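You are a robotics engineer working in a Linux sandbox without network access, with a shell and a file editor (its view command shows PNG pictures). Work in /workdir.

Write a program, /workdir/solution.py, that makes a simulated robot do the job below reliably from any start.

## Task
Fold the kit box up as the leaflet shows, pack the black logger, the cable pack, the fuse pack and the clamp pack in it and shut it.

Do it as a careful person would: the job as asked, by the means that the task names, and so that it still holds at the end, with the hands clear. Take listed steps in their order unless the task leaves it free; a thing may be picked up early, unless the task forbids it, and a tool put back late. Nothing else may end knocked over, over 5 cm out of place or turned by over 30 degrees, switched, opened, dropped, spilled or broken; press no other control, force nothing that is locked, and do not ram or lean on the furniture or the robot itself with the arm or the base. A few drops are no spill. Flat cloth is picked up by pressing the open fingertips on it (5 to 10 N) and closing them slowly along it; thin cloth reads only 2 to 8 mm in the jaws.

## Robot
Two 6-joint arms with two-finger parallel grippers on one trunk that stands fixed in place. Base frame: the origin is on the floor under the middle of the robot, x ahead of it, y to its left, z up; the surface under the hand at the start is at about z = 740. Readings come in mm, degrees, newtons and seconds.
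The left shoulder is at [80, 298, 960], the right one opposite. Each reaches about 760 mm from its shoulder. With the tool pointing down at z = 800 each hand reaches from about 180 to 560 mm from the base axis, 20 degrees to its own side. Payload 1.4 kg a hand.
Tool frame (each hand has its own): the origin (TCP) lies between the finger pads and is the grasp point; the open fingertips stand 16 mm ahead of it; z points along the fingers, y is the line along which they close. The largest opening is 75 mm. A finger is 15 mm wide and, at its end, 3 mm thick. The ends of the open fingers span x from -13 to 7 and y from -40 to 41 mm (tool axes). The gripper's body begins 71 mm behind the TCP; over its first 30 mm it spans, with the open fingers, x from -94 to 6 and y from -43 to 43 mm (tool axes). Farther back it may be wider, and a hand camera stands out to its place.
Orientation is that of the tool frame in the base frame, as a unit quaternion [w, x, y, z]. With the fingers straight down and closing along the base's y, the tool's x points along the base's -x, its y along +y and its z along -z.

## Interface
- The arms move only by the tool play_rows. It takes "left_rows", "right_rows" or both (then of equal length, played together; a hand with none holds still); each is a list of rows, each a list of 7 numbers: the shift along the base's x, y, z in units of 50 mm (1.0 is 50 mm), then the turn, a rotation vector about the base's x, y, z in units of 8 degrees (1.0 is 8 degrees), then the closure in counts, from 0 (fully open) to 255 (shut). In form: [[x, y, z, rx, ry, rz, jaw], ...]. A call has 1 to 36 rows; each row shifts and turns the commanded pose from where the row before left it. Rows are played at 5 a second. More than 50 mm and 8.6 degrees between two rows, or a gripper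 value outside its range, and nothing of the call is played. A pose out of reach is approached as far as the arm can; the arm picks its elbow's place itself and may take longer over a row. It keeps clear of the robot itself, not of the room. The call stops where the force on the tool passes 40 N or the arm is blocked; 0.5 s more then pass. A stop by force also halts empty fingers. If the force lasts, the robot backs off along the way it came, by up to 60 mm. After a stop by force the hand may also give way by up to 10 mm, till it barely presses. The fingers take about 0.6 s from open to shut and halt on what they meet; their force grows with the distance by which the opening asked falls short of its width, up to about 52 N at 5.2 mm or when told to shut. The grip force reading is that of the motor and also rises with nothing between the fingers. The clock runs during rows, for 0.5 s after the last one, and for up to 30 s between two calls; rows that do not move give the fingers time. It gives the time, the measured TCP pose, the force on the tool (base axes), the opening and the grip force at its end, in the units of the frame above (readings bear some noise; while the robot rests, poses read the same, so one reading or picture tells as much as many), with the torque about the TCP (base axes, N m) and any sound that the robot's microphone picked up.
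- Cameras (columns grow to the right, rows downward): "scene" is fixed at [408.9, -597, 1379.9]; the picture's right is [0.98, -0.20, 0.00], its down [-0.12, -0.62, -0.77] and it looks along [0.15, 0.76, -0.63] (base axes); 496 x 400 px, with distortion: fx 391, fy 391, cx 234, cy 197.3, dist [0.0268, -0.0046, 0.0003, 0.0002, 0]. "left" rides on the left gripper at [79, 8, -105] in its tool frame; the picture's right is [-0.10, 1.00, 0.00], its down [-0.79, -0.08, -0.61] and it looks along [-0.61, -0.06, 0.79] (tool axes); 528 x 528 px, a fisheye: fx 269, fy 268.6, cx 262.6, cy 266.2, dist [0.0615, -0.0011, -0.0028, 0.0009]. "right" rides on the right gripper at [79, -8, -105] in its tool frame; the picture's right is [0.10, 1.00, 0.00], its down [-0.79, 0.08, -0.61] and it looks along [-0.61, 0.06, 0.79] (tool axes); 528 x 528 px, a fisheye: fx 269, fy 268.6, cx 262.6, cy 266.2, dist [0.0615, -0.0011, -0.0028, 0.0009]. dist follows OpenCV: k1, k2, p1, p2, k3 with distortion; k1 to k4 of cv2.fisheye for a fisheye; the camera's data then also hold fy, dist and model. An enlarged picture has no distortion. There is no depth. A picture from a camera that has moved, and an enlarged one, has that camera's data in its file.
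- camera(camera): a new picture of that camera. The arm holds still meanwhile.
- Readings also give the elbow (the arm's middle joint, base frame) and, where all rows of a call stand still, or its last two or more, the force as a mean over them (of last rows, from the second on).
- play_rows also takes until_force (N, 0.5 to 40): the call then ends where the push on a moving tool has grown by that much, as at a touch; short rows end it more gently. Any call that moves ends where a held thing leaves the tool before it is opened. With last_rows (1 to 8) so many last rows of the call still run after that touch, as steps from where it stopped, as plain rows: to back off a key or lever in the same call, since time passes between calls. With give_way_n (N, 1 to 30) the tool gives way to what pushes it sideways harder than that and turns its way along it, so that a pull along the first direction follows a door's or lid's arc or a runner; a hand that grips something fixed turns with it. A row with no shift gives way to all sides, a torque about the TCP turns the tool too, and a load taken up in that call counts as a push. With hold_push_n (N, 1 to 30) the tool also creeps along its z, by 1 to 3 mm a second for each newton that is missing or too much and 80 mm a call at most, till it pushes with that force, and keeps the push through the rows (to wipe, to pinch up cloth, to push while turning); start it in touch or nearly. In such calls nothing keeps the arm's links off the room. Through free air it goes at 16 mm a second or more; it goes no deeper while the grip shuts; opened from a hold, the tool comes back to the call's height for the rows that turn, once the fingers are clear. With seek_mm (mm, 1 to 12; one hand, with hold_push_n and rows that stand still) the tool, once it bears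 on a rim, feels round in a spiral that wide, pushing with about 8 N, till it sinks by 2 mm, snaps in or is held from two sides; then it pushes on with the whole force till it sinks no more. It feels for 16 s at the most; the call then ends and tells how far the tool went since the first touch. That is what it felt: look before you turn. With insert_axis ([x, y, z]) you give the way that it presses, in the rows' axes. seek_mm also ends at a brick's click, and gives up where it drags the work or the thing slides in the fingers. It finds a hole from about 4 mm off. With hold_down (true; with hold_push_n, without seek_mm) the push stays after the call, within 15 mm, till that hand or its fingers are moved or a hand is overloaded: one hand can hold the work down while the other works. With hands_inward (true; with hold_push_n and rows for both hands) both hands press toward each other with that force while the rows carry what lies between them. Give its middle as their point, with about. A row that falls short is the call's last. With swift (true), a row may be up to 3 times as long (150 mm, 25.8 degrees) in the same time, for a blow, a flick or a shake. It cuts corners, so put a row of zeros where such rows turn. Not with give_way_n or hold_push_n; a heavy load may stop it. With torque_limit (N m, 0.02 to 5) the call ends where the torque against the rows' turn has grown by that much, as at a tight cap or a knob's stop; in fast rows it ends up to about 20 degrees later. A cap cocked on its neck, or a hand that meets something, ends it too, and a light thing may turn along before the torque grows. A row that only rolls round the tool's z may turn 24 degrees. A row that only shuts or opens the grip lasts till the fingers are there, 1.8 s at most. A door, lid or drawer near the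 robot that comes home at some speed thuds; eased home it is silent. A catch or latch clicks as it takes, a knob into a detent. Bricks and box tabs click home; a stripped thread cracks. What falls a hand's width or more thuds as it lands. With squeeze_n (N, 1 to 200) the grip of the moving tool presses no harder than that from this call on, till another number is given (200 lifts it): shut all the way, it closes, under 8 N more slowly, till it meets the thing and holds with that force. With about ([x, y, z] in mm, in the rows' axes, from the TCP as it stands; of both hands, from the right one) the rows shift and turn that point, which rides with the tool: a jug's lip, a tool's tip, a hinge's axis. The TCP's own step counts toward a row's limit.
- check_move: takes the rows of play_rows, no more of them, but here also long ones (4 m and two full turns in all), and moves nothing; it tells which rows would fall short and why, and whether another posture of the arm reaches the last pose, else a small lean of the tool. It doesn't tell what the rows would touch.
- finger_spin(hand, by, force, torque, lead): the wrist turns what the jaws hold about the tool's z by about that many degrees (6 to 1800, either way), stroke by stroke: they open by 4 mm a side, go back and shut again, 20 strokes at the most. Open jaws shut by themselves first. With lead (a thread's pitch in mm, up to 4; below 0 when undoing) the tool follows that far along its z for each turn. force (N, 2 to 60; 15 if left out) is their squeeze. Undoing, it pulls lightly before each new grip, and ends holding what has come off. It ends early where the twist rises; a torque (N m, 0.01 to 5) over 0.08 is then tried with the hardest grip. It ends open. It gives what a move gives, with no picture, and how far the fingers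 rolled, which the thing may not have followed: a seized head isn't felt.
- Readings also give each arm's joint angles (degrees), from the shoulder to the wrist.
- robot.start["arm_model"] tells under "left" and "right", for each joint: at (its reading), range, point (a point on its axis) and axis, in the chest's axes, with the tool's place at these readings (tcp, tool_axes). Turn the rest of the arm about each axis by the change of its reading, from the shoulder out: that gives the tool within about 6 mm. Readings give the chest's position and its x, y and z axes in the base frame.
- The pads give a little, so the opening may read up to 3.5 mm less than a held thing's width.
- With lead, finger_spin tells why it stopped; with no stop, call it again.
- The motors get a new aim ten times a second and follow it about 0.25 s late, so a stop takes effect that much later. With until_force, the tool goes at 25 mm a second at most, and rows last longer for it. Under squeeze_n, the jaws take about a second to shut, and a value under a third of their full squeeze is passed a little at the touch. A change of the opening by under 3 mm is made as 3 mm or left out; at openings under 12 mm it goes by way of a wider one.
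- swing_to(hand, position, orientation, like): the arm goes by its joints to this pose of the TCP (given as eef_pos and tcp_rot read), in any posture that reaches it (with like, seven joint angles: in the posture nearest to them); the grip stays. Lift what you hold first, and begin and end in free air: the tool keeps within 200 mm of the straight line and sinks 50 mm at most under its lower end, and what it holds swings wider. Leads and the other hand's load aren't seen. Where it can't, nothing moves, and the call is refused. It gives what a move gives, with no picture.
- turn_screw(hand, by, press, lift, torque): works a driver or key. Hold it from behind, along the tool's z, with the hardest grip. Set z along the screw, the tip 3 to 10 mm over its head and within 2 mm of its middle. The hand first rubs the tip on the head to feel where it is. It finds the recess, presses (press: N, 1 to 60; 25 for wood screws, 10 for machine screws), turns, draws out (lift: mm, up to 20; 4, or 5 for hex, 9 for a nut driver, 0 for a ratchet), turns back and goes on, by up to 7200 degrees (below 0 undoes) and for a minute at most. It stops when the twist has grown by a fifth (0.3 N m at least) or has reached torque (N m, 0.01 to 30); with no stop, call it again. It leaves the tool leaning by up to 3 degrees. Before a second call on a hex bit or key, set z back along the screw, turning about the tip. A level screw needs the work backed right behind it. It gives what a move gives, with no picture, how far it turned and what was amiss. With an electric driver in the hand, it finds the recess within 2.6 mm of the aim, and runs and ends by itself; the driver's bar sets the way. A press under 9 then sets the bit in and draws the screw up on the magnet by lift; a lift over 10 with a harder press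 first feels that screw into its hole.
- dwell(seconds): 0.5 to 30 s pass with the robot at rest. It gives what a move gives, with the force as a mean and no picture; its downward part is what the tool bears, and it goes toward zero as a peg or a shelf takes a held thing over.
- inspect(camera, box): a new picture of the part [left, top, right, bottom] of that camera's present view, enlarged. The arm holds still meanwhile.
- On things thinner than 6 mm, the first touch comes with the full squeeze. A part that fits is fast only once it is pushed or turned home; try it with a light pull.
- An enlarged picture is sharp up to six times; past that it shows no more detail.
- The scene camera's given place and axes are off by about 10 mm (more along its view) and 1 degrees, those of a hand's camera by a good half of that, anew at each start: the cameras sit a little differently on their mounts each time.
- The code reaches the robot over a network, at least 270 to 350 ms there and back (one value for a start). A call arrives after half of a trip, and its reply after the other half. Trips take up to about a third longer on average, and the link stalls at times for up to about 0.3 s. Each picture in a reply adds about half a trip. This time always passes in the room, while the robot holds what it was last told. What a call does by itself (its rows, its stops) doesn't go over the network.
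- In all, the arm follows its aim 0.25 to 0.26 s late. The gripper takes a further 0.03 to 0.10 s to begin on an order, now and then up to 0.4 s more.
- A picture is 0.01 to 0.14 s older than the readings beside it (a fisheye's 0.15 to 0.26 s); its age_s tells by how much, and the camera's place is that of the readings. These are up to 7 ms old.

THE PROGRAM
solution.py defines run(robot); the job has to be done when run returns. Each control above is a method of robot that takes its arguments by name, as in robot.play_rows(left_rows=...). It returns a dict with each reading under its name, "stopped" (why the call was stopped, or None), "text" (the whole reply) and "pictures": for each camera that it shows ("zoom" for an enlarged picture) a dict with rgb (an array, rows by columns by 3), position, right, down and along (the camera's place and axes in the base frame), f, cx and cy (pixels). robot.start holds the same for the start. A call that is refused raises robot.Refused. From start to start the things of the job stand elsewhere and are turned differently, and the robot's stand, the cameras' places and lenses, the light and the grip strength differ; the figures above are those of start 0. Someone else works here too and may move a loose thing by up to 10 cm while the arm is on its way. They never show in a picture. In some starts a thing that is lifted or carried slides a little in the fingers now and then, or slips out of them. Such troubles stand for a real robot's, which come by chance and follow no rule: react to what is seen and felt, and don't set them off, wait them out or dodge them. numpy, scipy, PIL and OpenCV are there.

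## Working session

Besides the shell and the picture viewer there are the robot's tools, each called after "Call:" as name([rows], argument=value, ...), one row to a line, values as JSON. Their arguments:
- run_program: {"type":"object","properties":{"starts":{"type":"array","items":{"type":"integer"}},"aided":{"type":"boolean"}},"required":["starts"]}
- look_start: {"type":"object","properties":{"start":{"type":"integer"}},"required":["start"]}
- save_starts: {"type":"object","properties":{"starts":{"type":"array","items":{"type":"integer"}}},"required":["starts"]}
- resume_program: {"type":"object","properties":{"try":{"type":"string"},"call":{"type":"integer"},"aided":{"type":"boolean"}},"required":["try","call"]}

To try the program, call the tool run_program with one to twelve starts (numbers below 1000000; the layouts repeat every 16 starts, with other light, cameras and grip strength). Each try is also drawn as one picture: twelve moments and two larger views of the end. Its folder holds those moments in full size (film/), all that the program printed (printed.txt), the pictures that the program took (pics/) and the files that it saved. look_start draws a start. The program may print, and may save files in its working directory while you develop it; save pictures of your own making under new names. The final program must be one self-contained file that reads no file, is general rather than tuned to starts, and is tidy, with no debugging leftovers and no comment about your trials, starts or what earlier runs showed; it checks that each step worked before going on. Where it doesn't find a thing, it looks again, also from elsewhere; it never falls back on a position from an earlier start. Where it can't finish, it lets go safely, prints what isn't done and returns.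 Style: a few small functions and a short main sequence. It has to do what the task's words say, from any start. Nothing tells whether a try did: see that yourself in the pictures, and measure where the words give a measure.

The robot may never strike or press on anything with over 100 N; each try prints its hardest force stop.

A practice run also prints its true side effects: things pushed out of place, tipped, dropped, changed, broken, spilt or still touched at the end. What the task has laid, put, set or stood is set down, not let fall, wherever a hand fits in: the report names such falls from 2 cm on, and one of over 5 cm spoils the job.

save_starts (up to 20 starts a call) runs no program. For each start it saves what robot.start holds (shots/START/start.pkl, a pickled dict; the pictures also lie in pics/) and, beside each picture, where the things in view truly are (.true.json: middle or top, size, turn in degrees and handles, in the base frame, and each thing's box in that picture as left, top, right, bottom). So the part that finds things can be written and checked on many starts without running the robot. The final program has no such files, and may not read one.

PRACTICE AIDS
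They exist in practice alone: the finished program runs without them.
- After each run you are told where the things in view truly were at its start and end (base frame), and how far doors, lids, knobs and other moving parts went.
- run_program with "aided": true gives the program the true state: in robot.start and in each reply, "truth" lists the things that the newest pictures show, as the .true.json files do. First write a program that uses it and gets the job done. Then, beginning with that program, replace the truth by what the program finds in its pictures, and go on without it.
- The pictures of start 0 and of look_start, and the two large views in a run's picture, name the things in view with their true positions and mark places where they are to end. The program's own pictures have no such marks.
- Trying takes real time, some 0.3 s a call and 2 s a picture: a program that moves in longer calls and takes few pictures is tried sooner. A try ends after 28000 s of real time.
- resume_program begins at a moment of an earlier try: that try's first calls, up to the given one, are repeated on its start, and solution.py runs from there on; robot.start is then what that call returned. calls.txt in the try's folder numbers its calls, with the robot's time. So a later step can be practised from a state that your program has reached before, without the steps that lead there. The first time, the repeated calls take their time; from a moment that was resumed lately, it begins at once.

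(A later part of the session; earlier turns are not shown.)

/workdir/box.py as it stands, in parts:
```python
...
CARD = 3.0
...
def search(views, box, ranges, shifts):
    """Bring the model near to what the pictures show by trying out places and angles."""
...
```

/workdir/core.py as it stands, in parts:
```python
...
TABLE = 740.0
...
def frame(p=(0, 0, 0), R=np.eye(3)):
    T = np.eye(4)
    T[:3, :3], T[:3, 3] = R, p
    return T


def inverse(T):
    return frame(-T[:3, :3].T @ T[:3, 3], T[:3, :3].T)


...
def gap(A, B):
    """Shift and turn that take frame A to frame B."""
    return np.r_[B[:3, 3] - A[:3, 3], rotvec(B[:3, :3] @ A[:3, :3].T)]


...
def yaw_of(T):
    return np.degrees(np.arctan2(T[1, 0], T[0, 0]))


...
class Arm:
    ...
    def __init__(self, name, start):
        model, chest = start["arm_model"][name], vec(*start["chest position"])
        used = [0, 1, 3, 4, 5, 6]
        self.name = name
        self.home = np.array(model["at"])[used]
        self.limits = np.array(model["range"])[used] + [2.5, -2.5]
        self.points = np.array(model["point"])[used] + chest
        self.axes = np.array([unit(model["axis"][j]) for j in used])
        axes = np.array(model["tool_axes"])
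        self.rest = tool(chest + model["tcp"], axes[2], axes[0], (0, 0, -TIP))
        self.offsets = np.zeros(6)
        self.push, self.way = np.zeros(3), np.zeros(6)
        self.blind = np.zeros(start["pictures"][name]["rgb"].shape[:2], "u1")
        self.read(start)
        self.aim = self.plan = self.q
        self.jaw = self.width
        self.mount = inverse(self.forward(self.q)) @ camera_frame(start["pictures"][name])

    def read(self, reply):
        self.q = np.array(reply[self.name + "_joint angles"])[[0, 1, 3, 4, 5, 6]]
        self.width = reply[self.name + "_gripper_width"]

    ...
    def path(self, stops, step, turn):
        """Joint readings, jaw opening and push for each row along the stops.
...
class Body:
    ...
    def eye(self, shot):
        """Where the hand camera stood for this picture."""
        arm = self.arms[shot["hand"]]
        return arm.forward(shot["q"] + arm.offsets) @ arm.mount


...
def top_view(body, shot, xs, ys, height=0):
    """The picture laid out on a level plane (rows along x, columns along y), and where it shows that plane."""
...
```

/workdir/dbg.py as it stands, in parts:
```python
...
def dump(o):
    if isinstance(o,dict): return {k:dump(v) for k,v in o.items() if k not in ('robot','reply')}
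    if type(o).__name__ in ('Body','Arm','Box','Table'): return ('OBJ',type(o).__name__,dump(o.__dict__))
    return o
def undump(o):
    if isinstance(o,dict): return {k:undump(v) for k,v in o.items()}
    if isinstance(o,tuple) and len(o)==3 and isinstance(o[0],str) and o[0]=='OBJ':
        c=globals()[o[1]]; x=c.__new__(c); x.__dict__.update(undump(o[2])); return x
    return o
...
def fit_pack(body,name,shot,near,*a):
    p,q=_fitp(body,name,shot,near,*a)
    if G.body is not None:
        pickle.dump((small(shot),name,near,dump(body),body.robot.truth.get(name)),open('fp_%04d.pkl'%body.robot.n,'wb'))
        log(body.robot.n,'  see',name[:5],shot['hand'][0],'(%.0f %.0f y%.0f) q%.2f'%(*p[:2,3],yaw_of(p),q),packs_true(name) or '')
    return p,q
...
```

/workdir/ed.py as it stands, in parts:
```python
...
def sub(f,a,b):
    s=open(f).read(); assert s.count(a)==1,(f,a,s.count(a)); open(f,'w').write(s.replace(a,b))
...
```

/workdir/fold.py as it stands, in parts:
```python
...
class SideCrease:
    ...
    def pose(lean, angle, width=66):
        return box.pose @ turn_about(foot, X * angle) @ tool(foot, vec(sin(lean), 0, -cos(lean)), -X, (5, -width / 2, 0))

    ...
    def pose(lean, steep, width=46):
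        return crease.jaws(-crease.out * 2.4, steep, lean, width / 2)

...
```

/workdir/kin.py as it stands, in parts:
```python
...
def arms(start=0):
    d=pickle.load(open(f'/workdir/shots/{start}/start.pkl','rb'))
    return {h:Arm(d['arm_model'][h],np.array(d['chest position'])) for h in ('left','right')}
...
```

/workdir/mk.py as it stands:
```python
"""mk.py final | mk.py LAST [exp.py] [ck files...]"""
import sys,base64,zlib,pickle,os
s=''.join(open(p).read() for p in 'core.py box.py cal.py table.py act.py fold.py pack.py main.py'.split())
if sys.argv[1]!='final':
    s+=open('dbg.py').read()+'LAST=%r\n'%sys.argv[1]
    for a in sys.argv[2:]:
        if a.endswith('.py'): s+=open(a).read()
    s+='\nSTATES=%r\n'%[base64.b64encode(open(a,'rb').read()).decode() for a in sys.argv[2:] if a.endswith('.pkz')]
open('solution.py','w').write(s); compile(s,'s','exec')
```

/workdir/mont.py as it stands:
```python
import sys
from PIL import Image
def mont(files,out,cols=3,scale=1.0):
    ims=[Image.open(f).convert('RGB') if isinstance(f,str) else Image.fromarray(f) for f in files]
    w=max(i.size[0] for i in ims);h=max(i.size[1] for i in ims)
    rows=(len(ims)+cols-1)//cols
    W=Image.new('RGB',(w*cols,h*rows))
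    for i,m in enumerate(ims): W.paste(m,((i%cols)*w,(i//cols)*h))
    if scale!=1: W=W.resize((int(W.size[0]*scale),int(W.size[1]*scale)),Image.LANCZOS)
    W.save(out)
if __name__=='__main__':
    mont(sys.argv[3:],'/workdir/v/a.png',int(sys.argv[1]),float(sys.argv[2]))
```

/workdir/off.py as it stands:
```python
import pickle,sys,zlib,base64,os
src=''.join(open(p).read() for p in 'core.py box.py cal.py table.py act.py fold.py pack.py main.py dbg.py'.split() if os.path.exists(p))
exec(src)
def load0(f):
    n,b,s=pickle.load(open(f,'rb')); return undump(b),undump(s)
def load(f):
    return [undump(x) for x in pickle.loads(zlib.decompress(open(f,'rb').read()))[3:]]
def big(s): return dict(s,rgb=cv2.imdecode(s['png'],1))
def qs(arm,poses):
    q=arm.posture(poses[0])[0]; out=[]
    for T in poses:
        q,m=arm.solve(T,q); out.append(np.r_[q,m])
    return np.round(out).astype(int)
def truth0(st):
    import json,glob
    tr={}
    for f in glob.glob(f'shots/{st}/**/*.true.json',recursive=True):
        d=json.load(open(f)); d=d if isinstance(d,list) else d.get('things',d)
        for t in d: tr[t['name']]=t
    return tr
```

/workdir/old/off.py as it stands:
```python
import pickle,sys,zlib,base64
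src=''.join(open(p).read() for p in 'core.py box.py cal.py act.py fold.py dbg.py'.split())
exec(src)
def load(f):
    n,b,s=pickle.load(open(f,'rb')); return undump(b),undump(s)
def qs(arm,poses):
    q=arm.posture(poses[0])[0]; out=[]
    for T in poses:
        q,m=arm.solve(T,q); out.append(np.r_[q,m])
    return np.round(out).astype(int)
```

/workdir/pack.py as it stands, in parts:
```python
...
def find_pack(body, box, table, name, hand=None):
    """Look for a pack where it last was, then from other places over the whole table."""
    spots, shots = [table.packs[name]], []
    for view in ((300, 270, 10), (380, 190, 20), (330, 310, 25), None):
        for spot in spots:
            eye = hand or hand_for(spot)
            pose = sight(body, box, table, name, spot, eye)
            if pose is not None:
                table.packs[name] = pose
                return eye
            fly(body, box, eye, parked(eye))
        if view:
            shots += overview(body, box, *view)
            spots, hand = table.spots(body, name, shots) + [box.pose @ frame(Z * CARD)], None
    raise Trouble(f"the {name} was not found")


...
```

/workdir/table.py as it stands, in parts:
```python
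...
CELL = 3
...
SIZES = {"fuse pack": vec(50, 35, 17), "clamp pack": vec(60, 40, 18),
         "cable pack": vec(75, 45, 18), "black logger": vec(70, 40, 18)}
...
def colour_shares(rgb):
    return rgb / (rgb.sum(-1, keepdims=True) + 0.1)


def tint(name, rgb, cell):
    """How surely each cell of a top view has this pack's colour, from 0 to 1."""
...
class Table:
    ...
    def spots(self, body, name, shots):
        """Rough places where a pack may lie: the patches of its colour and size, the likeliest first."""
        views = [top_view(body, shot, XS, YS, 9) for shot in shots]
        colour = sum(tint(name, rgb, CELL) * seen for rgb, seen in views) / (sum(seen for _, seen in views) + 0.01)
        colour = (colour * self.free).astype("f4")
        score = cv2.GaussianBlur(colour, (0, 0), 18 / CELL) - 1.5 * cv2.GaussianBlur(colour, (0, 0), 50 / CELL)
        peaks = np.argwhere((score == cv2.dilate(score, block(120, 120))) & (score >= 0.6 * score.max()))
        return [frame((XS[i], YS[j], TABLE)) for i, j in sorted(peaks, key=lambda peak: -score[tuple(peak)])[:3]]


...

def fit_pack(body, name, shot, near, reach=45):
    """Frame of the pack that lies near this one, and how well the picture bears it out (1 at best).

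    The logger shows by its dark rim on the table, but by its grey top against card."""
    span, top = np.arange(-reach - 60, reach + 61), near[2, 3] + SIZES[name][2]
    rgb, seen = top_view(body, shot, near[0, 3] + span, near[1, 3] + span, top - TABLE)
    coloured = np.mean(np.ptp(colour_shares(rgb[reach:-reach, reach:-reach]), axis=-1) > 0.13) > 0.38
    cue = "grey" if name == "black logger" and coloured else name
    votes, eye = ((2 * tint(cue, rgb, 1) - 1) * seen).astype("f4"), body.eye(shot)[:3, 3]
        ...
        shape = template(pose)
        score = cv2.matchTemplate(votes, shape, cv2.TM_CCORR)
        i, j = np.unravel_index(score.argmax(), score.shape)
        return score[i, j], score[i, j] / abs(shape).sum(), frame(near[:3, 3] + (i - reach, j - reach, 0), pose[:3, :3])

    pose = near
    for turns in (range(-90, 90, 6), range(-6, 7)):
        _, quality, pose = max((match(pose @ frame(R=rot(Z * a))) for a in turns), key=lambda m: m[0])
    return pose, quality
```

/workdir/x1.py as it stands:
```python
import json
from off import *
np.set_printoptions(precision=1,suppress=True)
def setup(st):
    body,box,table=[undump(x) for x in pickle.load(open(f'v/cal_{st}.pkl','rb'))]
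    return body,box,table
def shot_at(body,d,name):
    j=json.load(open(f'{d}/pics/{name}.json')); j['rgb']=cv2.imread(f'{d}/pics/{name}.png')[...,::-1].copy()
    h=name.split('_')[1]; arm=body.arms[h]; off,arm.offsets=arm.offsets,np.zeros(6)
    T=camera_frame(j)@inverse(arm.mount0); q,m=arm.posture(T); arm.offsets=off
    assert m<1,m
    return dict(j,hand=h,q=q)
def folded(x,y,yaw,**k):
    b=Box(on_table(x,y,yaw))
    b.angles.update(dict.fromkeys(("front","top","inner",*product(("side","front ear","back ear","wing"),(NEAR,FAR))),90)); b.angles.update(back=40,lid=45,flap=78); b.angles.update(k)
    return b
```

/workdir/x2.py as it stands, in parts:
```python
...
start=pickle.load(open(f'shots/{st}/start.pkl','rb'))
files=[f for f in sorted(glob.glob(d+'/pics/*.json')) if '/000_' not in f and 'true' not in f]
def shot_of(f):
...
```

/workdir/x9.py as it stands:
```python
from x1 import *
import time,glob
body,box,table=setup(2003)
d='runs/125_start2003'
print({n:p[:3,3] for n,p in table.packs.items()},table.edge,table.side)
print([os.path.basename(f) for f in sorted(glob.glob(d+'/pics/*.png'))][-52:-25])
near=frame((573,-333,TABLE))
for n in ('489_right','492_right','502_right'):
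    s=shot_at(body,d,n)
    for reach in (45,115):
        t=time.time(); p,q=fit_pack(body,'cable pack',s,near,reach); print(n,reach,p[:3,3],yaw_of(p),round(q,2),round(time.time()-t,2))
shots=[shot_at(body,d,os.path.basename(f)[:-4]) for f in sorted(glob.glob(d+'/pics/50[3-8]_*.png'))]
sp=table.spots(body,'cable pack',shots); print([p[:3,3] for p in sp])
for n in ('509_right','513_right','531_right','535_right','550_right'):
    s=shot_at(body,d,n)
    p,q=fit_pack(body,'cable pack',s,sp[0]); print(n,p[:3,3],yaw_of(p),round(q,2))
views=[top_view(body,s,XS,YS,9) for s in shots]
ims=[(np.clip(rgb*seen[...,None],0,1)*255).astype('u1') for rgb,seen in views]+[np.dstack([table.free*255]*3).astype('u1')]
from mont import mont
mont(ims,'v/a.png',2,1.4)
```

```bash
cd /workdir && cat > x10.py <<'E'
from x1 import *
import time,glob
def feats(body,name,shot,pose):
    span=np.arange(-80,81); top=pose[2,3]+SIZES[name][2]
    rgb,seen=top_view(body,shot,pose[0,3]+span,pose[1,3]+span,top-TABLE)
    P=np.stack([*np.meshgrid(span,span,indexing='ij'),np.zeros((161,161))],-1)@pose[:3,:3]
    out=(abs(P[...,:2])-SIZES[name][:2]/2).max(-1)
    t=tint(name,rgb,1)>0.5
    n,lab=cv2.connectedComponents((t&seen).astype('u1'))
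    ids=np.unique(lab[(out<-2)&t&seen])
    comp=np.isin(lab,ids[ids>0])
    beyond=(comp&(out>22)).sum()/np.prod(SIZES[name][:2])
    pale=(np.ptp(colour_shares(rgb),axis=-1)<0.13)&(rgb.max(-1)>0.55)
    return beyond,pale[out<-5].mean(),rgb,seen[out<0].mean()
rows=[];ims=[]
for st in map(int,sys.argv[2:]):
    body,box,table=setup(st); d=f'runs/125_start{st}'
    for f in sorted(glob.glob(d+'/pics/*.json')):
        n=os.path.basename(f)[:-5]
        if 'true' in n or 'scene' in n or int(n[:3])<45: continue
        j=json.load(open(f))
        if j['position'][2]>TABLE+275: continue
        try: s=shot_at(body,d,n)
        except AssertionError: continue
        T=body.eye(s)@inverse(body.arms[s['hand']].mount)
        spot=T[:3,3]+T[:3,2]*(TABLE-T[2,3])/T[2,2]
        for name in SIZES:
            z=TABLE
            span=np.arange(-50,51,3); rgb,seen=top_view(body,s,spot[0]+span,spot[1]+span,18)
            if (tint(name,rgb,3)*seen).sum()*9<250: continue
            p,q=fit_pack(body,name,s,frame((*spot[:2],z)))
            if q>0.35:
                b,pl,rgb,sn=feats(body,name,s,p)
                print(st,n,name[:5],np.round(p[:2,3]).astype(int),f'q{q:.2f} beyond{b:.2f} pale{pl:.2f} seen{sn:.2f}',flush=True)
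                im=(np.clip(rgb,0,1)*255).astype('u1').copy(); cv2.putText(im,f'{st%100} {n[:3]} {q:.2f} {b:.1f} {pl:.2f}',(1,12),0,0.4,(255,0,0),1); ims.append(im)
pickle.dump(ims,open(f'v/ims_{sys.argv[1]}.pkl','wb'))
E
(OMP_NUM_THREADS=1 timeout 200 python3 x10.py a 2000 2002 2003 2005 2007 2008 > v/fa.txt 2>&1 &) ; OMP_NUM_THREADS=1 timeout 200 python3 x10.py b 2009 2010 2011 2012 2013 2015 > v/fb.txt 2>&1; sleep 3; wc -l v/fa.txt v/fb.txt; python3 - <<'E'
import re,numpy as np
L=[l for f in ('v/fa.txt','v/fb.txt') for l in open('/workdir/'+f)]
for nm in ('fuse','clamp','cable','black'):
    R=[(l.strip(),*map(float,re.search(r'q(\S+) beyond(\S+) pale(\S+) seen(\S+)',l).groups())) for l in L if nm in l and ' q' in l]
    A=np.array([r[1:] for r in R]); print(nm,len(R)); print(np.round(np.percentile(A,[0,10,50,90,100],axis=0),2).T)
    for r in R:
        if r[1]<0.55 or r[2]>0.03 or r[3]<0.06: print('   ',r[0])
print([l for l in L if ' q' not in l][:10])
E
```

```text
  244 v/fa.txt
  228 v/fb.txt
  472 total
fuse 72
[[0.36 0.43 0.74 0.81 0.88]
 [0.   0.   0.   0.99 1.61]
 [0.   0.   0.09 0.12 0.3 ]
 [1.   1.   1.   1.   1.  ]]
    2000 540_left fuse  [477  25] q0.62 beyond1.14 pale0.00 seen1.00
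    2000 548_left fuse  [429  16] q0.55 beyond0.00 pale0.00 seen1.00
    2000 583_left fuse  [425  19] q0.40 beyond0.02 pale0.00 seen1.00
    2002 567_left fuse  [487  20] q0.52 beyond0.99 pale0.00 seen1.00
    2002 574_left fuse  [428  18] q0.37 beyond0.04 pale0.00 seen1.00
    2002 591_left fuse  [440  25] q0.41 beyond0.00 pale0.00 seen1.00
    2005 473_left fuse  [483   1] q0.65 beyond1.61 pale0.00 seen1.00
    2007 601_left fuse  [474   3] q0.61 beyond1.20 pale0.03 seen1.00
    2009 507_left fuse  [470  15] q0.63 beyond0.99 pale0.00 seen1.00
    2009 514_left fuse  [423  18] q0.43 beyond0.00 pale0.00 seen1.00
    2009 549_left fuse  [421  17] q0.42 beyond0.00 pale0.00 seen1.00
    2010 048_left fuse  [249 390] q0.43 beyond0.00 pale0.28 seen1.00
    2010 488_left fuse  [251 388] q0.41 beyond0.00 pale0.30 seen1.00
    2010 513_left fuse  [475   6] q0.65 beyond1.61 pale0.00 seen1.00
    2011 506_left fuse  [471  16] q0.62 beyond0.85 pale0.00 seen1.00
    2011 513_left fuse  [425  18] q0.60 beyond0.00 pale0.00 seen1.00
    2011 544_left fuse  [424  24] q0.38 beyond0.00 pale0.00 seen1.00
    2011 547_left fuse  [423  23] q0.36 beyond0.00 pale0.00 seen1.00
    2012 497_left fuse  [481  -6] q0.61 beyond1.50 pale0.00 seen1.00
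    2013 435_left fuse  [497  24] q0.61 beyond1.48 pale0.00 seen1.00
    2013 442_left fuse  [425  16] q0.53 beyond0.00 pale0.00 seen1.00
    2013 464_left fuse  [425  16] q0.52 beyond0.00 pale0.00 seen1.00
    2015 547_left fuse  [504  26] q0.68 beyond1.59 pale0.00 seen1.00
clamp 76
[[0.42 0.62 0.78 0.84 0.91]
 [0.   0.   0.   0.83 1.41]
 [0.   0.08 0.36 0.45 0.5 ]
 [1.   1.   1.   1.   1.  ]]
    2000 557_left clamp [629 461] q0.83 beyond0.04 pale0.43 seen1.00
    2000 575_left clamp [450  81] q0.67 beyond0.94 pale0.05 seen1.00
    2002 587_left clamp [492  87] q0.69 beyond1.32 pale0.00 seen1.00
    2005 494_left clamp [482  89] q0.67 beyond1.41 pale0.00 seen1.00
    2007 622_left clamp [452  76] q0.67 beyond0.79 pale0.08 seen1.00
    2009 542_left clamp [453  73] q0.68 beyond0.86 pale0.07 seen1.00
    2010 534_left clamp [450  59] q0.69 beyond0.85 pale0.17 seen1.00
    2010 543_left clamp [412  74] q0.42 beyond0.00 pale0.35 seen1.00
    2011 523_left clamp [661 329] q0.77 beyond0.06 pale0.48 seen1.00
    2011 540_left clamp [452  78] q0.66 beyond0.81 pale0.04 seen1.00
    2012 517_left clamp [483  81] q0.68 beyond1.18 pale0.01 seen1.00
    2012 527_left clamp [412  76] q0.54 beyond0.00 pale0.25 seen1.00
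    2013 456_left clamp [467  58] q0.66 beyond1.11 pale0.04 seen1.00
    2013 466_left clamp [411  72] q0.48 beyond0.00 pale0.37 seen1.00
    2015 568_left clamp [476  84] q0.66 beyond1.05 pale0.02 seen1.00
cable 63
[[0.38 0.57 0.74 0.8  0.83]
 [0.   0.   0.   2.32 2.58]
 [0.   0.   0.27 0.32 0.42]
 [0.99 1.   1.   1.   1.  ]]
    2000 526_left cable [351  13] q0.38 beyond0.00 pale0.16 seen1.00
    2003 509_right cable [ 711 -500] q0.45 beyond1.89 pale0.00 seen1.00
    2003 513_right cable [ 686 -531] q0.63 beyond2.58 pale0.00 seen1.00
    2003 531_right cable [ 739 -497] q0.57 beyond1.85 pale0.00 seen1.00
    2003 535_right cable [ 689 -528] q0.64 beyond2.47 pale0.00 seen1.00
    2003 550_right cable [ 741 -498] q0.62 beyond1.84 pale0.00 seen1.00
    2003 554_right cable [ 690 -528] q0.63 beyond2.48 pale0.00 seen1.00
    2003 568_right cable [ 747 -493] q0.48 beyond1.93 pale0.00 seen1.00
    2003 572_right cable [ 672 -534] q0.57 beyond1.92 pale0.00 seen1.00
    2003 587_right cable [ 718 -495] q0.58 beyond2.57 pale0.00 seen1.00
    2003 590_right cable [ 729 -502] q0.64 beyond2.44 pale0.00 seen1.00
    2003 600_right cable [ 724 -498] q0.62 beyond2.40 pale0.00 seen1.00
    2003 603_right cable [ 728 -504] q0.63 beyond2.47 pale0.00 seen0.99
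    2003 617_right cable [ 702 -487] q0.73 beyond2.01 pale0.00 seen1.00
    2003 621_right cable [ 707 -483] q0.66 beyond1.87 pale0.00 seen1.00
    2005 459_left cable [351  10] q0.46 beyond0.00 pale0.19 seen1.00
    2007 067_right cable [ 252 -312] q0.44 beyond0.00 pale0.41 seen1.00
    2007 536_right cable [ 252 -313] q0.42 beyond0.00 pale0.42 seen1.00
black 262
[[0.35 0.44 0.58 0.85 0.9 ]
 [0.   0.   0.   0.1  0.39]
 [0.07 0.38 0.84 0.95 1.  ]
 [0.99 1.   1.   1.   1.  ]]
    2000 048_left black [357 385] q0.46 beyond0.00 pale0.22 seen1.00
    2000 063_left black [334 366] q0.36 beyond0.00 pale0.98 seen1.00
    2000 476_left black [394 199] q0.55 beyond0.08 pale0.31 seen1.00
    2000 498_left black [423 204] q0.56 beyond0.10 pale0.48 seen1.00
    2000 514_right black [328  91] q0.49 beyond0.07 pale0.40 seen1.00
    2000 519_left black [401 200] q0.55 beyond0.09 pale0.32 seen1.00
    2000 528_left black [396 152] q0.55 beyond0.05 pale0.42 seen1.00
    2000 531_left black [335 365] q0.35 beyond0.00 pale0.98 seen1.00
    2000 550_left black [423 156] q0.56 beyond0.08 pale0.54 seen1.00
    2000 585_left black [422 155] q0.55 beyond0.09 pale0.51 seen1.00
    2000 616_left black [399 140] q0.55 beyond0.08 pale0.30 seen1.00
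    2002 374_left black [429 183] q0.57 beyond0.07 pale0.26 seen1.00
    2002 397_left black [505 181] q0.39 beyond0.00 pale0.99 seen1.00
    2002 419_left black [504 199] q0.40 beyond0.00 pale1.00 seen1.00
    2002 452_left black [495 146] q0.51 beyond0.05 pale0.78 seen1.00
    2002 500_left black [424 153] q0.55 beyond0.10 pale0.62 seen1.00
    2002 520_left black [404 150] q0.55 beyond0.09 pale0.45 seen1.00
    2002 549_right black [329  41] q0.49 beyond0.20 pale0.37 seen1.00
    2002 554_left black [403 150] q0.55 beyond0.08 pale0.47 seen1.00
    2002 557_left black [446 375] q0.35 beyond0.00 pale0.47 seen1.00
    2002 576_left black [401 149] q0.55 beyond0.08 pale0.46 seen1.00
    2002 597_left black [402 149] q0.55 beyond0.09 pale0.46 seen1.00
    2002 626_left black [401 139] q0.55 beyond0.10 pale0.34 seen1.00
    2003 052_left black [362 287] q0.50 beyond0.00 pale0.28 seen1.00
    2003 069_left black [370 364] q0.37 beyond0.01 pale0.41 seen1.00
    2003 329_left black [437 184] q0.57 beyond0.05 pale0.46 seen1.00
    2003 465_left black [424 153] q0.55 beyond0.07 pale0.67 seen1.00
    2003 485_left black [416 152] q0.55 beyond0.07 pale0.61 seen1.00
    2003 528_left black [407 151] q0.55 beyond0.07 pale0.56 seen1.00
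    2003 546_left black [404 150] q0.55 beyond0.07 pale0.56 seen1.00
    2003 554_right black [ 684 -466] q0.46 beyond0.00 pale1.00 seen1.00
    2003 565_left black [419 152] q0.56 beyond0.07 pale0.61 seen1.00
    2003 584_left black [428 153] q0.56 beyond0.08 pale0.68 seen1.00
    2003 597_left black [421 153] q0.55 beyond0.06 pale0.61 seen1.00
    2003 621_right black [ 683 -443] q0.52 beyond0.00 pale1.00 seen1.00
    2003 628_left black [424 153] q0.56 beyond0.07 pale0.68 seen1.00
    2005 410_left black [423 229] q0.56 beyond0.10 pale0.58 seen1.00
    2005 446_right black [355 123] q0.52 beyond0.09 pale0.52 seen1.00
    2005 452_left black [427 229] q0.56 beyond0.11 pale0.58 seen1.00
    2005 464_left black [474 487] q0.36 beyond0.00 pale0.87 seen1.00
    2007 046_left black [316 284] q0.37 beyond0.00 pale0.42 seen1.00
    2007 330_left black [444 169] q0.56 beyond0.07 pale0.48 seen1.00
    2007 356_left black [504 165] q0.45 beyond0.00 pale0.98 seen1.00
    2007 415_left black [488 144] q0.52 beyond0.05 pale0.67 seen1.00
    2007 431_left black [465 196] q0.57 beyond0.07 pale0.57 seen1.00
    2007 465_left black [424 152] q0.55 beyond0.08 pale0.73 seen1.00
    2007 481_left black [426 153] q0.55 beyond0.08 pale0.76 seen1.00
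    2007 512_left black [398 148] q0.55 beyond0.07 pale0.64 seen1.00
    2007 515_right black [ 395 -377] q0.74 beyond0.09 pale0.95 seen1.00
    2007 518_right black [ 393 -373] q0.73 beyond0.06 pale0.87 seen1.00
    2007 533_left black [426 152] q0.55 beyond0.09 pale0.70 seen1.00
    2007 549_right black [ 243 -300] q0.44 beyond0.00 pale0.42 seen1.00
    2007 571_right black [323  39] q0.36 beyond0.25 pale0.24 seen1.00
    2007 576_left black [423 151] q0.56 beyond0.08 pale0.64 seen1.00
    2007 579_left black [295 406] q0.44 beyond0.00 pale0.85 seen1.00
    2007 591_left black [318 278] q0.39 beyond0.00 pale0.34 seen1.00
    2007 610_left black [399 148] q0.55 beyond0.08 pale0.60 seen1.00
    2007 631_left black [423 151] q0.56 beyond0.08 pale0.65 seen1.00
    2007 654_left black [403 139] q0.55 beyond0.09 pale0.54 seen1.00
    2008 048_left black [275  66] q0.54 beyond0.00 pale0.93 seen1.00
    2008 065_left black [281 387] q0.44 beyond0.00 pale0.36 seen1.00
    2008 290_left black [431 245] q0.57 beyond0.08 pale0.38 seen1.00
    2008 336_left black [504 199] q0.42 beyond0.00 pale0.99 seen1.00
    2008 371_left black [486 148] q0.53 beyond0.00 pale0.75 seen1.00
    2008 387_left black [469 198] q0.55 beyond0.10 pale0.60 seen1.00
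    2008 410_left black [502 199] q0.46 beyond0.00 pale1.00 seen1.00
    2008 424_left black [426 185] q0.56 beyond0.10 pale0.70 seen1.00
    2008 444_left black [428 185] q0.56 beyond0.11 pale0.63 seen1.00
    2008 466_left black [429 185] q0.56 beyond0.11 pale0.69 seen1.00
    2008 482_right black [324  70] q0.53 beyond0.14 pale0.38 seen1.00
    2009 316_left black [442 268] q0.58 beyond0.08 pale0.47 seen1.00
    2009 411_left black [468 198] q0.59 beyond0.08 pale0.78 seen1.00
    2009 445_left black [425 175] q0.55 beyond0.10 pale0.71 seen1.00
    2009 465_left black [425 175] q0.55 beyond0.09 pale0.71 seen1.00
    2009 481_right black [327  64] q0.53 beyond0.17 pale0.41 seen1.00
    2009 486_left black [423 175] q0.55 beyond0.09 pale0.69 seen1.00
    2009 494_left black [419 154] q0.55 beyond0.08 pale0.75 seen1.00
    2009 516_left black [399 151] q0.55 beyond0.06 pale0.67 seen1.00
    2009 551_left black [399 151] q0.55 beyond0.07 pale0.68 seen1.00
    2009 582_left black [399 143] q0.55 beyond0.06 pale0.64 seen1.00
    2010 052_right black [ 251 -192] q0.47 beyond0.02 pale0.87 seen1.00
    2010 423_right black [ 250 -191] q0.47 beyond0.01 pale0.87 seen1.00
    2010 454_left black [420 208] q0.56 beyond0.04 pale0.71 seen1.00
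    2010 470_right black [320  96] q0.43 beyond0.17 pale0.26 seen1.00
    2010 496_left black [248 389] q0.46 beyond0.00 pale0.36 seen1.00
    2010 504_left black [329 385] q0.40 beyond0.00 pale0.89 seen1.00
    2010 529_left black [398 467] q0.42 beyond0.00 pale0.24 seen1.00
    2010 538_left black [380  59] q0.39 beyond0.15 pale0.42 seen1.00
    2011 311_left black [433 191] q0.59 beyond0.08 pale0.16 seen1.00
    2011 449_left black [429 157] q0.56 beyond0.10 pale0.64 seen1.00
    2011 471_left black [427 156] q0.56 beyond0.11 pale0.56 seen1.00
    2011 487_right black [323  41] q0.45 beyond0.10 pale0.23 seen1.00
    2011 493_left black [430 157] q0.56 beyond0.11 pale0.58 seen1.00
    2011 515_left black [425 157] q0.56 beyond0.11 pale0.52 seen1.00
    2011 549_left black [426 157] q0.56 beyond0.11 pale0.56 seen1.00
    2011 580_left black [435 151] q0.56 beyond0.10 pale0.55 seen1.00
    2012 315_left black [416 248] q0.58 beyond0.07 pale0.49 seen1.00
    2012 360_left black [454 199] q0.48 beyond0.07 pale0.72 seen1.00
    2012 394_left black [489 145] q0.52 beyond0.02 pale0.80 seen1.00
    2012 410_left black [469 196] q0.53 beyond0.06 pale0.74 seen1.00
    2012 431_left black [503 196] q0.39 beyond0.00 pale0.99 seen1.00
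    2012 443_left black [423 152] q0.56 beyond0.09 pale0.79 seen1.00
    2012 465_left black [400 149] q0.55 beyond0.07 pale0.78 seen1.00
    2012 480_right black [328  40] q0.69 beyond0.15 pale0.49 seen1.00
    2012 485_left black [404 150] q0.55 beyond0.08 pale0.77 seen1.00
    2012 506_left black [427 153] q0.55 beyond0.07 pale0.81 seen1.00
    2012 527_left black [423 152] q0.56 beyond0.08 pale0.76 seen1.00
    2012 558_left black [402 139] q0.55 beyond0.09 pale0.65 seen1.00
    2013 247_left black [425 234] q0.58 beyond0.07 pale0.19 seen1.00
    2013 271_left black [504 200] q0.37 beyond0.00 pale0.97 seen1.00
    2013 345_left black [451 201] q0.58 beyond0.06 pale0.44 seen1.00
    2013 379_left black [403 149] q0.55 beyond0.08 pale0.35 seen1.00
    2013 401_left black [425 152] q0.55 beyond0.10 pale0.43 seen1.00
    2013 417_right black [329  36] q0.38 beyond0.18 pale0.32 seen1.00
    2013 422_left black [428 152] q0.55 beyond0.09 pale0.52 seen1.00
    2013 444_left black [422 151] q0.55 beyond0.09 pale0.46 seen1.00
    2013 456_left black [470  92] q0.37 beyond0.39 pale0.07 seen1.00
    2013 461_left black [379  57] q0.40 beyond0.35 pale0.50 seen1.00
    2013 466_left black [424 152] q0.55 beyond0.10 pale0.49 seen1.00
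    2013 488_left black [397 144] q0.55 beyond0.09 pale0.27 seen1.00
    2015 048_left black [373 418] q0.41 beyond0.00 pale0.36 seen1.00
    2015 065_left black [304 423] q0.43 beyond0.00 pale0.27 seen1.00
    2015 069_right black [ 584 -129] q0.35 beyond0.02 pale0.32 seen1.00
    2015 327_left black [417 266] q0.59 beyond0.05 pale0.46 seen1.00
    2015 458_left black [401 253] q0.55 beyond0.09 pale0.53 seen1.00
    2015 479_left black [402 254] q0.55 beyond0.09 pale0.64 seen1.00
    2015 499_left black [397 252] q0.56 beyond0.10 pale0.41 seen1.00
    2015 509_left black [400 150] q0.56 beyond0.06 pale0.58 seen1.00
    2015 512_left black [292 412] q0.42 beyond0.00 pale0.31 seen1.00
    2015 527_left black [398 149] q0.55 beyond0.06 pale0.59 seen1.00
    2015 556_left black [400 149] q0.55 beyond0.06 pale0.60 seen1.00
    2015 572_left black [372  65] q0.48 beyond0.10 pale0.60 seen1.00
    2015 578_left black [395 149] q0.56 beyond0.06 pale0.56 seen1.00
    2015 600_left black [398 147] q0.55 beyond0.07 pale0.62 seen1.00
[]
```

```bash
cd /workdir && cat ed.py | head -30 && python3 - <<'E'
import re
t=open('table.py').read()
old='''        score = cv2.GaussianBlur(colour, (0, 0), 18 / CELL) - 1.5 * cv2.GaussianBlur(colour, (0, 0), 50 / CELL)
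'''
new='''        near, around = (cv2.GaussianBlur(colour, (0, 0), mm / CELL, borderType=cv2.BORDER_REPLICATE) for mm in (18, 50))
        score = near - 1.5 * around
'''
assert old in t; t=t.replace(old,new)
old='''def fit_pack(body, name, shot, near, reach=45):'''
new='''def is_look_alike(body, name, shot, pose):
    """Whether the patch at this frame bears no print and runs on into something larger of its colour, as cloth does."""
    span, size = np.arange(-80, 81), SIZES[name]
    rgb, seen = top_view(body, shot, pose[0, 3] + span, pose[1, 3] + span, pose[2, 3] + size[2] - TABLE)
    outside = (abs(np.stack(np.meshgrid(span, span, indexing="ij"), -1) @ pose[:2, :2]) - size[:2] / 2).max(-1)
    patches = cv2.connectedComponents(((tint(name, rgb, 1) > 0.5) & seen).astype("u1"))[1]
    joined = np.isin(patches, patches[outside < -2]) & (patches > 0)
    white = (np.ptp(colour_shares(rgb), axis=-1) < 0.13) & (rgb.max(-1) > 0.55)
    return joined[outside > 22].sum() > 0.6 * size[0] * size[1] and white[outside < -5].mean() < 0.07


def fit_pack(body, name, shot, near, reach=45):'''
assert old in t; t=t.replace(old,new)
old='''    return pose, quality
'''
new='''    return pose, 0 if is_look_alike(body, name, shot, pose) else quality
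'''
assert t.count(old)==1; t=t.replace(old,new)
open('table.py','w').write(t)
p=open('pack.py').read()
old='''            spots, hand = table.spots(body, name, shots) + [box.pose @ frame(Z * CARD)], None
'''
new='''            spots = sorted(table.spots(body, name, shots), key=lambda s: np.linalg.norm(gap(s, last)[:2]) > 130)
            spots, hand = spots + [box.pose @ frame(Z * CARD)], None
'''
assert old in p; p=p.replace(old,new)
old='''    spots, shots = [table.packs[name]], []
'''
new='''    last = table.packs[name]
    spots, shots = [last], []
'''
assert old in p; p=p.replace(old,new)
p=p.replace('"""Look for a pack where it last was, then from other places over the whole table."""','"""Look for a pack where it last was, then from other places over the whole table, trying near patches first."""')
open('pack.py','w').write(p)
E
sed -i '/^views=/,$d' x9.py; python3 x9.py | grep -v png
cat > x11.py <<'E'
from x1 import *
import glob
# post-placement sightings, with the true slot as the starting frame
for st in map(int,sys.argv[1:]):
    body,box,table=setup(st); d=f'runs/125_start{st}'
    L=[l.split() for f in ('v/fa.txt','v/fb.txt') for l in open(f) if l.startswith(str(st)) and 'beyond0.0' in l and 'black' not in l]
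    out=[]
    for l in L:
        line=' '.join(l); xy=[int(v) for v in line[line.index('[')+1:line.index(']')].split()]
        name=[n for n in SIZES if n.startswith(l[2])][0]
        if int(l[1][:3])>400 and 320<xy[0]<450 and -20<xy[1]<200:
            p,q=fit_pack(body,name,shot_at(body,d,l[1]),frame((*xy,TABLE+CARD)))
            out.append(f'{l[1][:3]}{name[:2]}:{q:.2f}')
    print(st,*out,flush=True)
E
(OMP_NUM_THREADS=1 python3 x11.py 2000 2002 2005 2007 2008 > v/ga.txt 2>&1 &) ; OMP_NUM_THREADS=1 python3 x11.py 2009 2010 2011 2012 2013 2015; sleep 1; cat v/ga.txt
```

```text
import re
def sub(f,a,b):
    s=open(f).read(); assert s.count(a)==1,(f,a,s.count(a)); open(f,'w').write(s.replace(a,b))
def fn(f,name,new):
    s=open(f).read(); m=re.search(r'^(@\w+\n)?(def|class) %s\b.*?(?=\n\n\n|\n?\Z)'%name,s,re.S|re.M); assert m,name
    open(f,'w').write(s[:m.start()]+new.strip('\n')+s[m.end():] if new.strip() else s[:m.start()]+s[m.end():].lstrip('\n'))
{'fuse pack': array([504., 293., 740.]), 'clamp pack': array([363., 281., 740.]), 'cable pack': array([ 567., -340.,  740.]), 'black logger': array([ 324., -343.,  740.])} 219 480
489_right 45 [ 573. -342.  740.] -2.0 0.73 0.2
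489_right 115 [ 573. -342.  740.] -2.0 0.73 0.22
492_right 45 [ 538. -288.  740.] 83.0 0.1 0.18
492_right 115 [ 556. -264.  740.] 1.0000000000000007 0.73 0.18
502_right 45 [ 533. -288.  740.] 74.0 0.1 0.14
502_right 115 [ 555. -266.  740.] -3.0000000000000004 0.72 0.14
[array([ 546., -262.,  740.]), array([ 675., -520.,  740.])]
509_right [ 555. -286.  740.] 39.0 0.11
513_right [ 588. -280.  740.] 58.99999999999999 0.07
531_right [ 583. -272.  740.] 54.99999999999999 0.1
535_right [ 590. -281.  740.] 62.0 0.07
550_right [ 584. -274.  740.] 54.99999999999999 0.1
2009 481ca:0.76 511fu:0.80 514fu:0.79 546cl:0.74 549fu:0.79 549cl:0.79 551cl:0.76
2010 470ca:0.78 518fu:0.82 538cl:0.73 541cl:0.78 543cl:0.74
2011 487ca:0.76 510fu:0.78 513fu:0.75 544fu:0.77 544cl:0.70 547fu:0.75 547cl:0.76 549cl:0.74
2012 480ca:0.77 501fu:0.84 522cl:0.77 525cl:0.81 527cl:0.78
2013 417ca:0.77 439fu:0.78 442fu:0.76 461cl:0.74 464fu:0.77 464cl:0.80 466cl:0.75
2015 494ca:0.69 551fu:0.81 572cl:0.68 576cl:0.77 578cl:0.76
2000 514ca:0.76 526ca:0.76 545fu:0.81 548fu:0.80 580cl:0.76 583fu:0.77 583cl:0.80 585cl:0.78
2002 549ca:0.77 571fu:0.76 574fu:0.76 591fu:0.75 591cl:0.72 595cl:0.79 597cl:0.75
2005 446ca:0.72 459ca:0.75 477fu:0.81 498cl:0.70 501cl:0.77 503cl:0.75
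2007 571ca:0.77 605fu:0.80 626cl:0.71 629cl:0.78 631cl:0.76
2008 482ca:0.77 512fu:0.79 515fu:0.78 529fu:0.71 533cl:0.74 536fu:0.78 536cl:0.80 538cl:0.77
```

```bash
cd /workdir && cat > x12.py <<'E'
from x1 import *
body,box,table=setup(2003); d='runs/125_start2003'
for n in (509,513,531,535,550,554,568,572,587,590,600,603,617,621):
    s=shot_at(body,d,f'{n}_right')
    print(n,[round(float(fit_pack(body,'cable pack',s,frame((x,y,TABLE)))[1]),2) for x,y in ((675,-520),(690,-528),(640,-480),(720,-450),(500,-480),(400,-470))])
E
python3 x12.py; mkdir -p v/oldcal; cp v/cal_20*.pkl v/oldcal/; (for s in 2000 2002 2003 2005 2007 2008 2009 2010 2011 2012 2013 2015; do echo $s; done | OMP_NUM_THREADS=1 xargs -P 2 -I{} sh -c 'timeout 100 python3 x2.py runs/125_start{} {} > v/x2_{}.txt 2>&1'); python3 - <<'E'
from x1 import *
for st in (2000,2002,2003,2005,2007,2008,2009,2010,2011,2012,2013,2015):
    a=setup(st)[2]; b=undump(pickle.load(open(f'v/oldcal/cal_{st}.pkl','rb'))[2]); tr=truth0(st)
    print(st,[(int(np.linalg.norm(a.packs[n][:2,3]-b.packs[n][:2,3])), int(np.linalg.norm(a.packs[n][:2,3]-tr[n]['centre'][:2])) if n in tr else None) for n in SIZES])
E
```

```text
509 [0.0, 0.0, 0.0, 0.0, 0.67, 0.0]
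513 [0.0, 0.0, 0.0, 0.0, 0.31, 0.0]
531 [0.0, 0.0, 0.0, 0.0, 0.44, 0.0]
535 [0.0, 0.0, 0.0, 0.0, 0.3, 0.0]
550 [0.0, 0.0, 0.0, 0.0, 0.41, 0.0]
554 [0.0, 0.0, 0.0, 0.0, 0.06, 0.0]
568 [0.0, 0.0, 0.0, 0.0, 0.07, 0.0]
572 [0.0, 0.0, 0.0, 0.0, 0.09, 0.0]
587 [0.0, 0.0, 0.0, 0.0, 0.05, 0.0]
590 [0.0, 0.0, 0.0, 0.0, 0.24, 0.0]
600 [0.0, 0.0, 0.0, 0.0, 0.32, 0.0]
603 [0.0, 0.0, 0.0, 0.0, 0.2, 0.0]
617 [0.0, 0.0, 0.0, 0.0, 0.31, 0.0]
621 [0.0, 0.0, 0.0, 0.0, 0.23, 0.0]
2000 [(0, 17), (0, 18), (0, 11), (0, 23)]
2002 [(0, 7), (0, 5), (0, 12), (0, 28)]
2003 [(0, 10), (0, 5), (0, 9), (0, 13)]
2005 [(0, 14), (0, 10), (0, 11), (0, 24)]
2007 [(0, 27), (0, 15), (0, 27), (0, 24)]
2008 [(0, 1), (0, 8), (0, 14), (0, 18)]
2009 [(0, 11), (0, 15), (0, 18), (0, 11)]
2010 [(0, 15), (0, 17), (0, 13), (0, 16)]
2011 [(0, 9), (0, 12), (0, 24), (0, 8)]
2012 [(0, 14), (0, 11), (0, 15), (0, 20)]
2013 [(0, 13), (0, 10), (0, 6), (0, 25)]
2015 [(0, 9), (0, 6), (0, 23), (0, 20)]
```

```bash
cd /workdir && python3 - <<'E'
from x1 import *
body,box,table=setup(2003); d='runs/125_start2003'
s=shot_at(body,d,'509_right'); name='cable pack'
pose,q=fit_pack(body,name,s,frame((500,-480,TABLE))); print(pose[:3,3],yaw_of(pose),q)
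span, size = np.arange(-80, 81), SIZES[name]
rgb, seen = top_view(body, s, pose[0, 3] + span, pose[1, 3] + span, pose[2, 3] + size[2] - TABLE)
outside = (abs(np.stack(np.meshgrid(span, span, indexing="ij"), -1) @ pose[:2, :2]) - size[:2] / 2).max(-1)
patches = cv2.connectedComponents(((tint(name, rgb, 1) > 0.5) & seen).astype("u1"))[1]
joined = np.isin(patches, patches[outside < -2]) & (patches > 0)
white = (np.ptp(colour_shares(rgb), axis=-1) < 0.13) & (rgb.max(-1) > 0.55)
print(joined[outside > 22].sum()/size[0]/size[1], white[outside < -5].mean())
im=(np.clip(rgb*seen[...,None],0,1)*255).astype('u1').copy(); im[abs(outside)<0.6]=(255,0,0)
from mont import mont
mont([im,np.dstack([joined*255]*3).astype('u1')],'v/a.png',2,2.5)
E
```

```text
[ 535. -494.  740.] 88.00000000000001 0.67272073
0.3117037037037037 0.0
```

View /workdir/v/a.png

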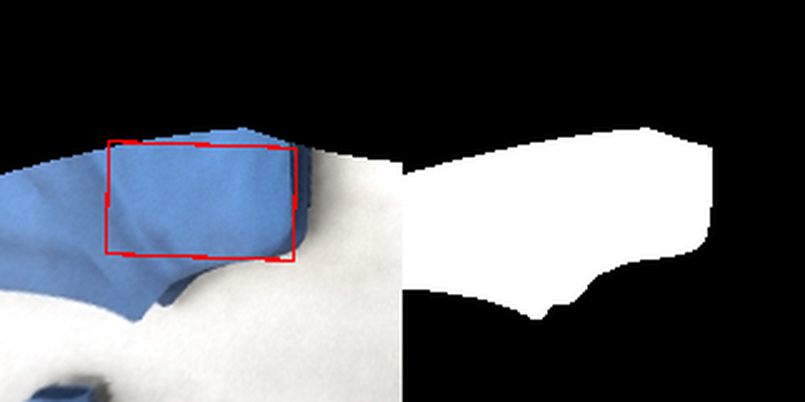

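```bash
cd /workdir && python3 - <<'E'
from ed import *
sub('table.py','> 0.6 * size[0] * size[1] and white[outside < -5].mean() < 0.07','> 0.2 * size[0] * size[1] and white[outside < -5].mean() < 0.04')
sub('table.py','''    return pose, 0 if is_look_alike(body, name, shot, pose) else quality
''','''    outside_box = near[2, 3] < TABLE + 1
    return pose, 0 if outside_box and is_look_alike(body, name, shot, pose) else quality
''')
E
cat > x13.py <<'E'
from x1 import *
lost=[];n=0
for st in (2000,2002,2003,2005,2007,2008,2009,2010,2011,2012,2013,2015):
    body,box,table=setup(st); d=f'runs/125_start{st}'
    for line in [l for f in ('v/fa.txt','v/fb.txt') for l in open(f) if l.startswith(str(st))]:
        l=line.split(); name=[k for k in SIZES if k.startswith(l[2])][0]
        q=float(line.split(' q')[1][:4]); b=float(line.split('beyond')[1][:4])
        if q<0.62 or b>0.7: continue
        xy=[int(v) for v in line[line.index('[')+1:line.index(']')].split()]
        p,q2=fit_pack(body,name,shot_at(body,d,l[1]),frame((*xy,TABLE))); n+=1
        if q2<0.5: lost.append((line.strip(),q2))
print(n,lost)
E
(python3 x12.py > v/x12.txt &); OMP_NUM_THREADS=1 python3 x13.py; head -3 v/x12.txt; python3 mk.py final && echo BUILT && awk 'length>125' solution.py | wc -l; awk '{ if (length>m) m=length } END {print m}' solution.py old/v125/solution.py; diff old/v125/solution.py solution.py; python3 -m pyflakes solution.py 2>&1 | head
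```

```text
288 [('2008 529_left clamp [445  48] q0.77 beyond0.52 pale0.20 seen1.00', 0)]
509 [0.0, 0.0, 0.0, 0.0, 0.0, 0.0]
513 [0.0, 0.0, 0.0, 0.0, 0.31, 0.0]
531 [0.0, 0.0, 0.0, 0.0, 0.44, 0.0]
BUILT
0
125
801c801,802
<         score = cv2.GaussianBlur(colour, (0, 0), 18 / CELL) - 1.5 * cv2.GaussianBlur(colour, (0, 0), 50 / CELL)
---
>         near, around = (cv2.GaussianBlur(colour, (0, 0), mm / CELL, borderType=cv2.BORDER_REPLICATE) for mm in (18, 50))
>         score = near - 1.5 * around
809a811,821
> def is_look_alike(body, name, shot, pose):
>     """Whether the patch at this frame bears no print and runs on into something larger of its colour, as cloth does."""
>     span, size = np.arange(-80, 81), SIZES[name]
>     rgb, seen = top_view(body, shot, pose[0, 3] + span, pose[1, 3] + span, pose[2, 3] + size[2] - TABLE)
>     outside = (abs(np.stack(np.meshgrid(span, span, indexing="ij"), -1) @ pose[:2, :2]) - size[:2] / 2).max(-1)
>     patches = cv2.connectedComponents(((tint(name, rgb, 1) > 0.5) & seen).astype("u1"))[1]
>     joined = np.isin(patches, patches[outside < -2]) & (patches > 0)
>     white = (np.ptp(colour_shares(rgb), axis=-1) < 0.13) & (rgb.max(-1) > 0.55)
>     return joined[outside > 22].sum() > 0.2 * size[0] * size[1] and white[outside < -5].mean() < 0.04
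> 
> 
839c851,852
<     return pose, quality
---
>     outside_box = near[2, 3] < TABLE + 1
>     return pose, 0 if outside_box and is_look_alike(body, name, shot, pose) else quality
1431,1432c1444,1446
<     """Look for a pack where it last was, then from other places over the whole table."""
<     spots, shots = [table.packs[name]], []
---
>     """Look for a pack where it last was, then from other places over the whole table, trying near patches first."""
>     last = table.packs[name]
>     spots, shots = [last], []
1443c1457,1458
<             spots, hand = table.spots(body, name, shots) + [box.pose @ frame(Z * CARD)], None
---
>             spots = sorted(table.spots(body, name, shots), key=lambda s: np.linalg.norm(gap(s, last)[:2]) > 130)
>             spots, hand = spots + [box.pose @ frame(Z * CARD)], None
python3.13: No module named pyflakes
```

```bash
cd /workdir && mkdir -p old/v126 && cp solution.py core.py box.py cal.py table.py act.py fold.py pack.py main.py old/v126/
```

```text
(no output)
```

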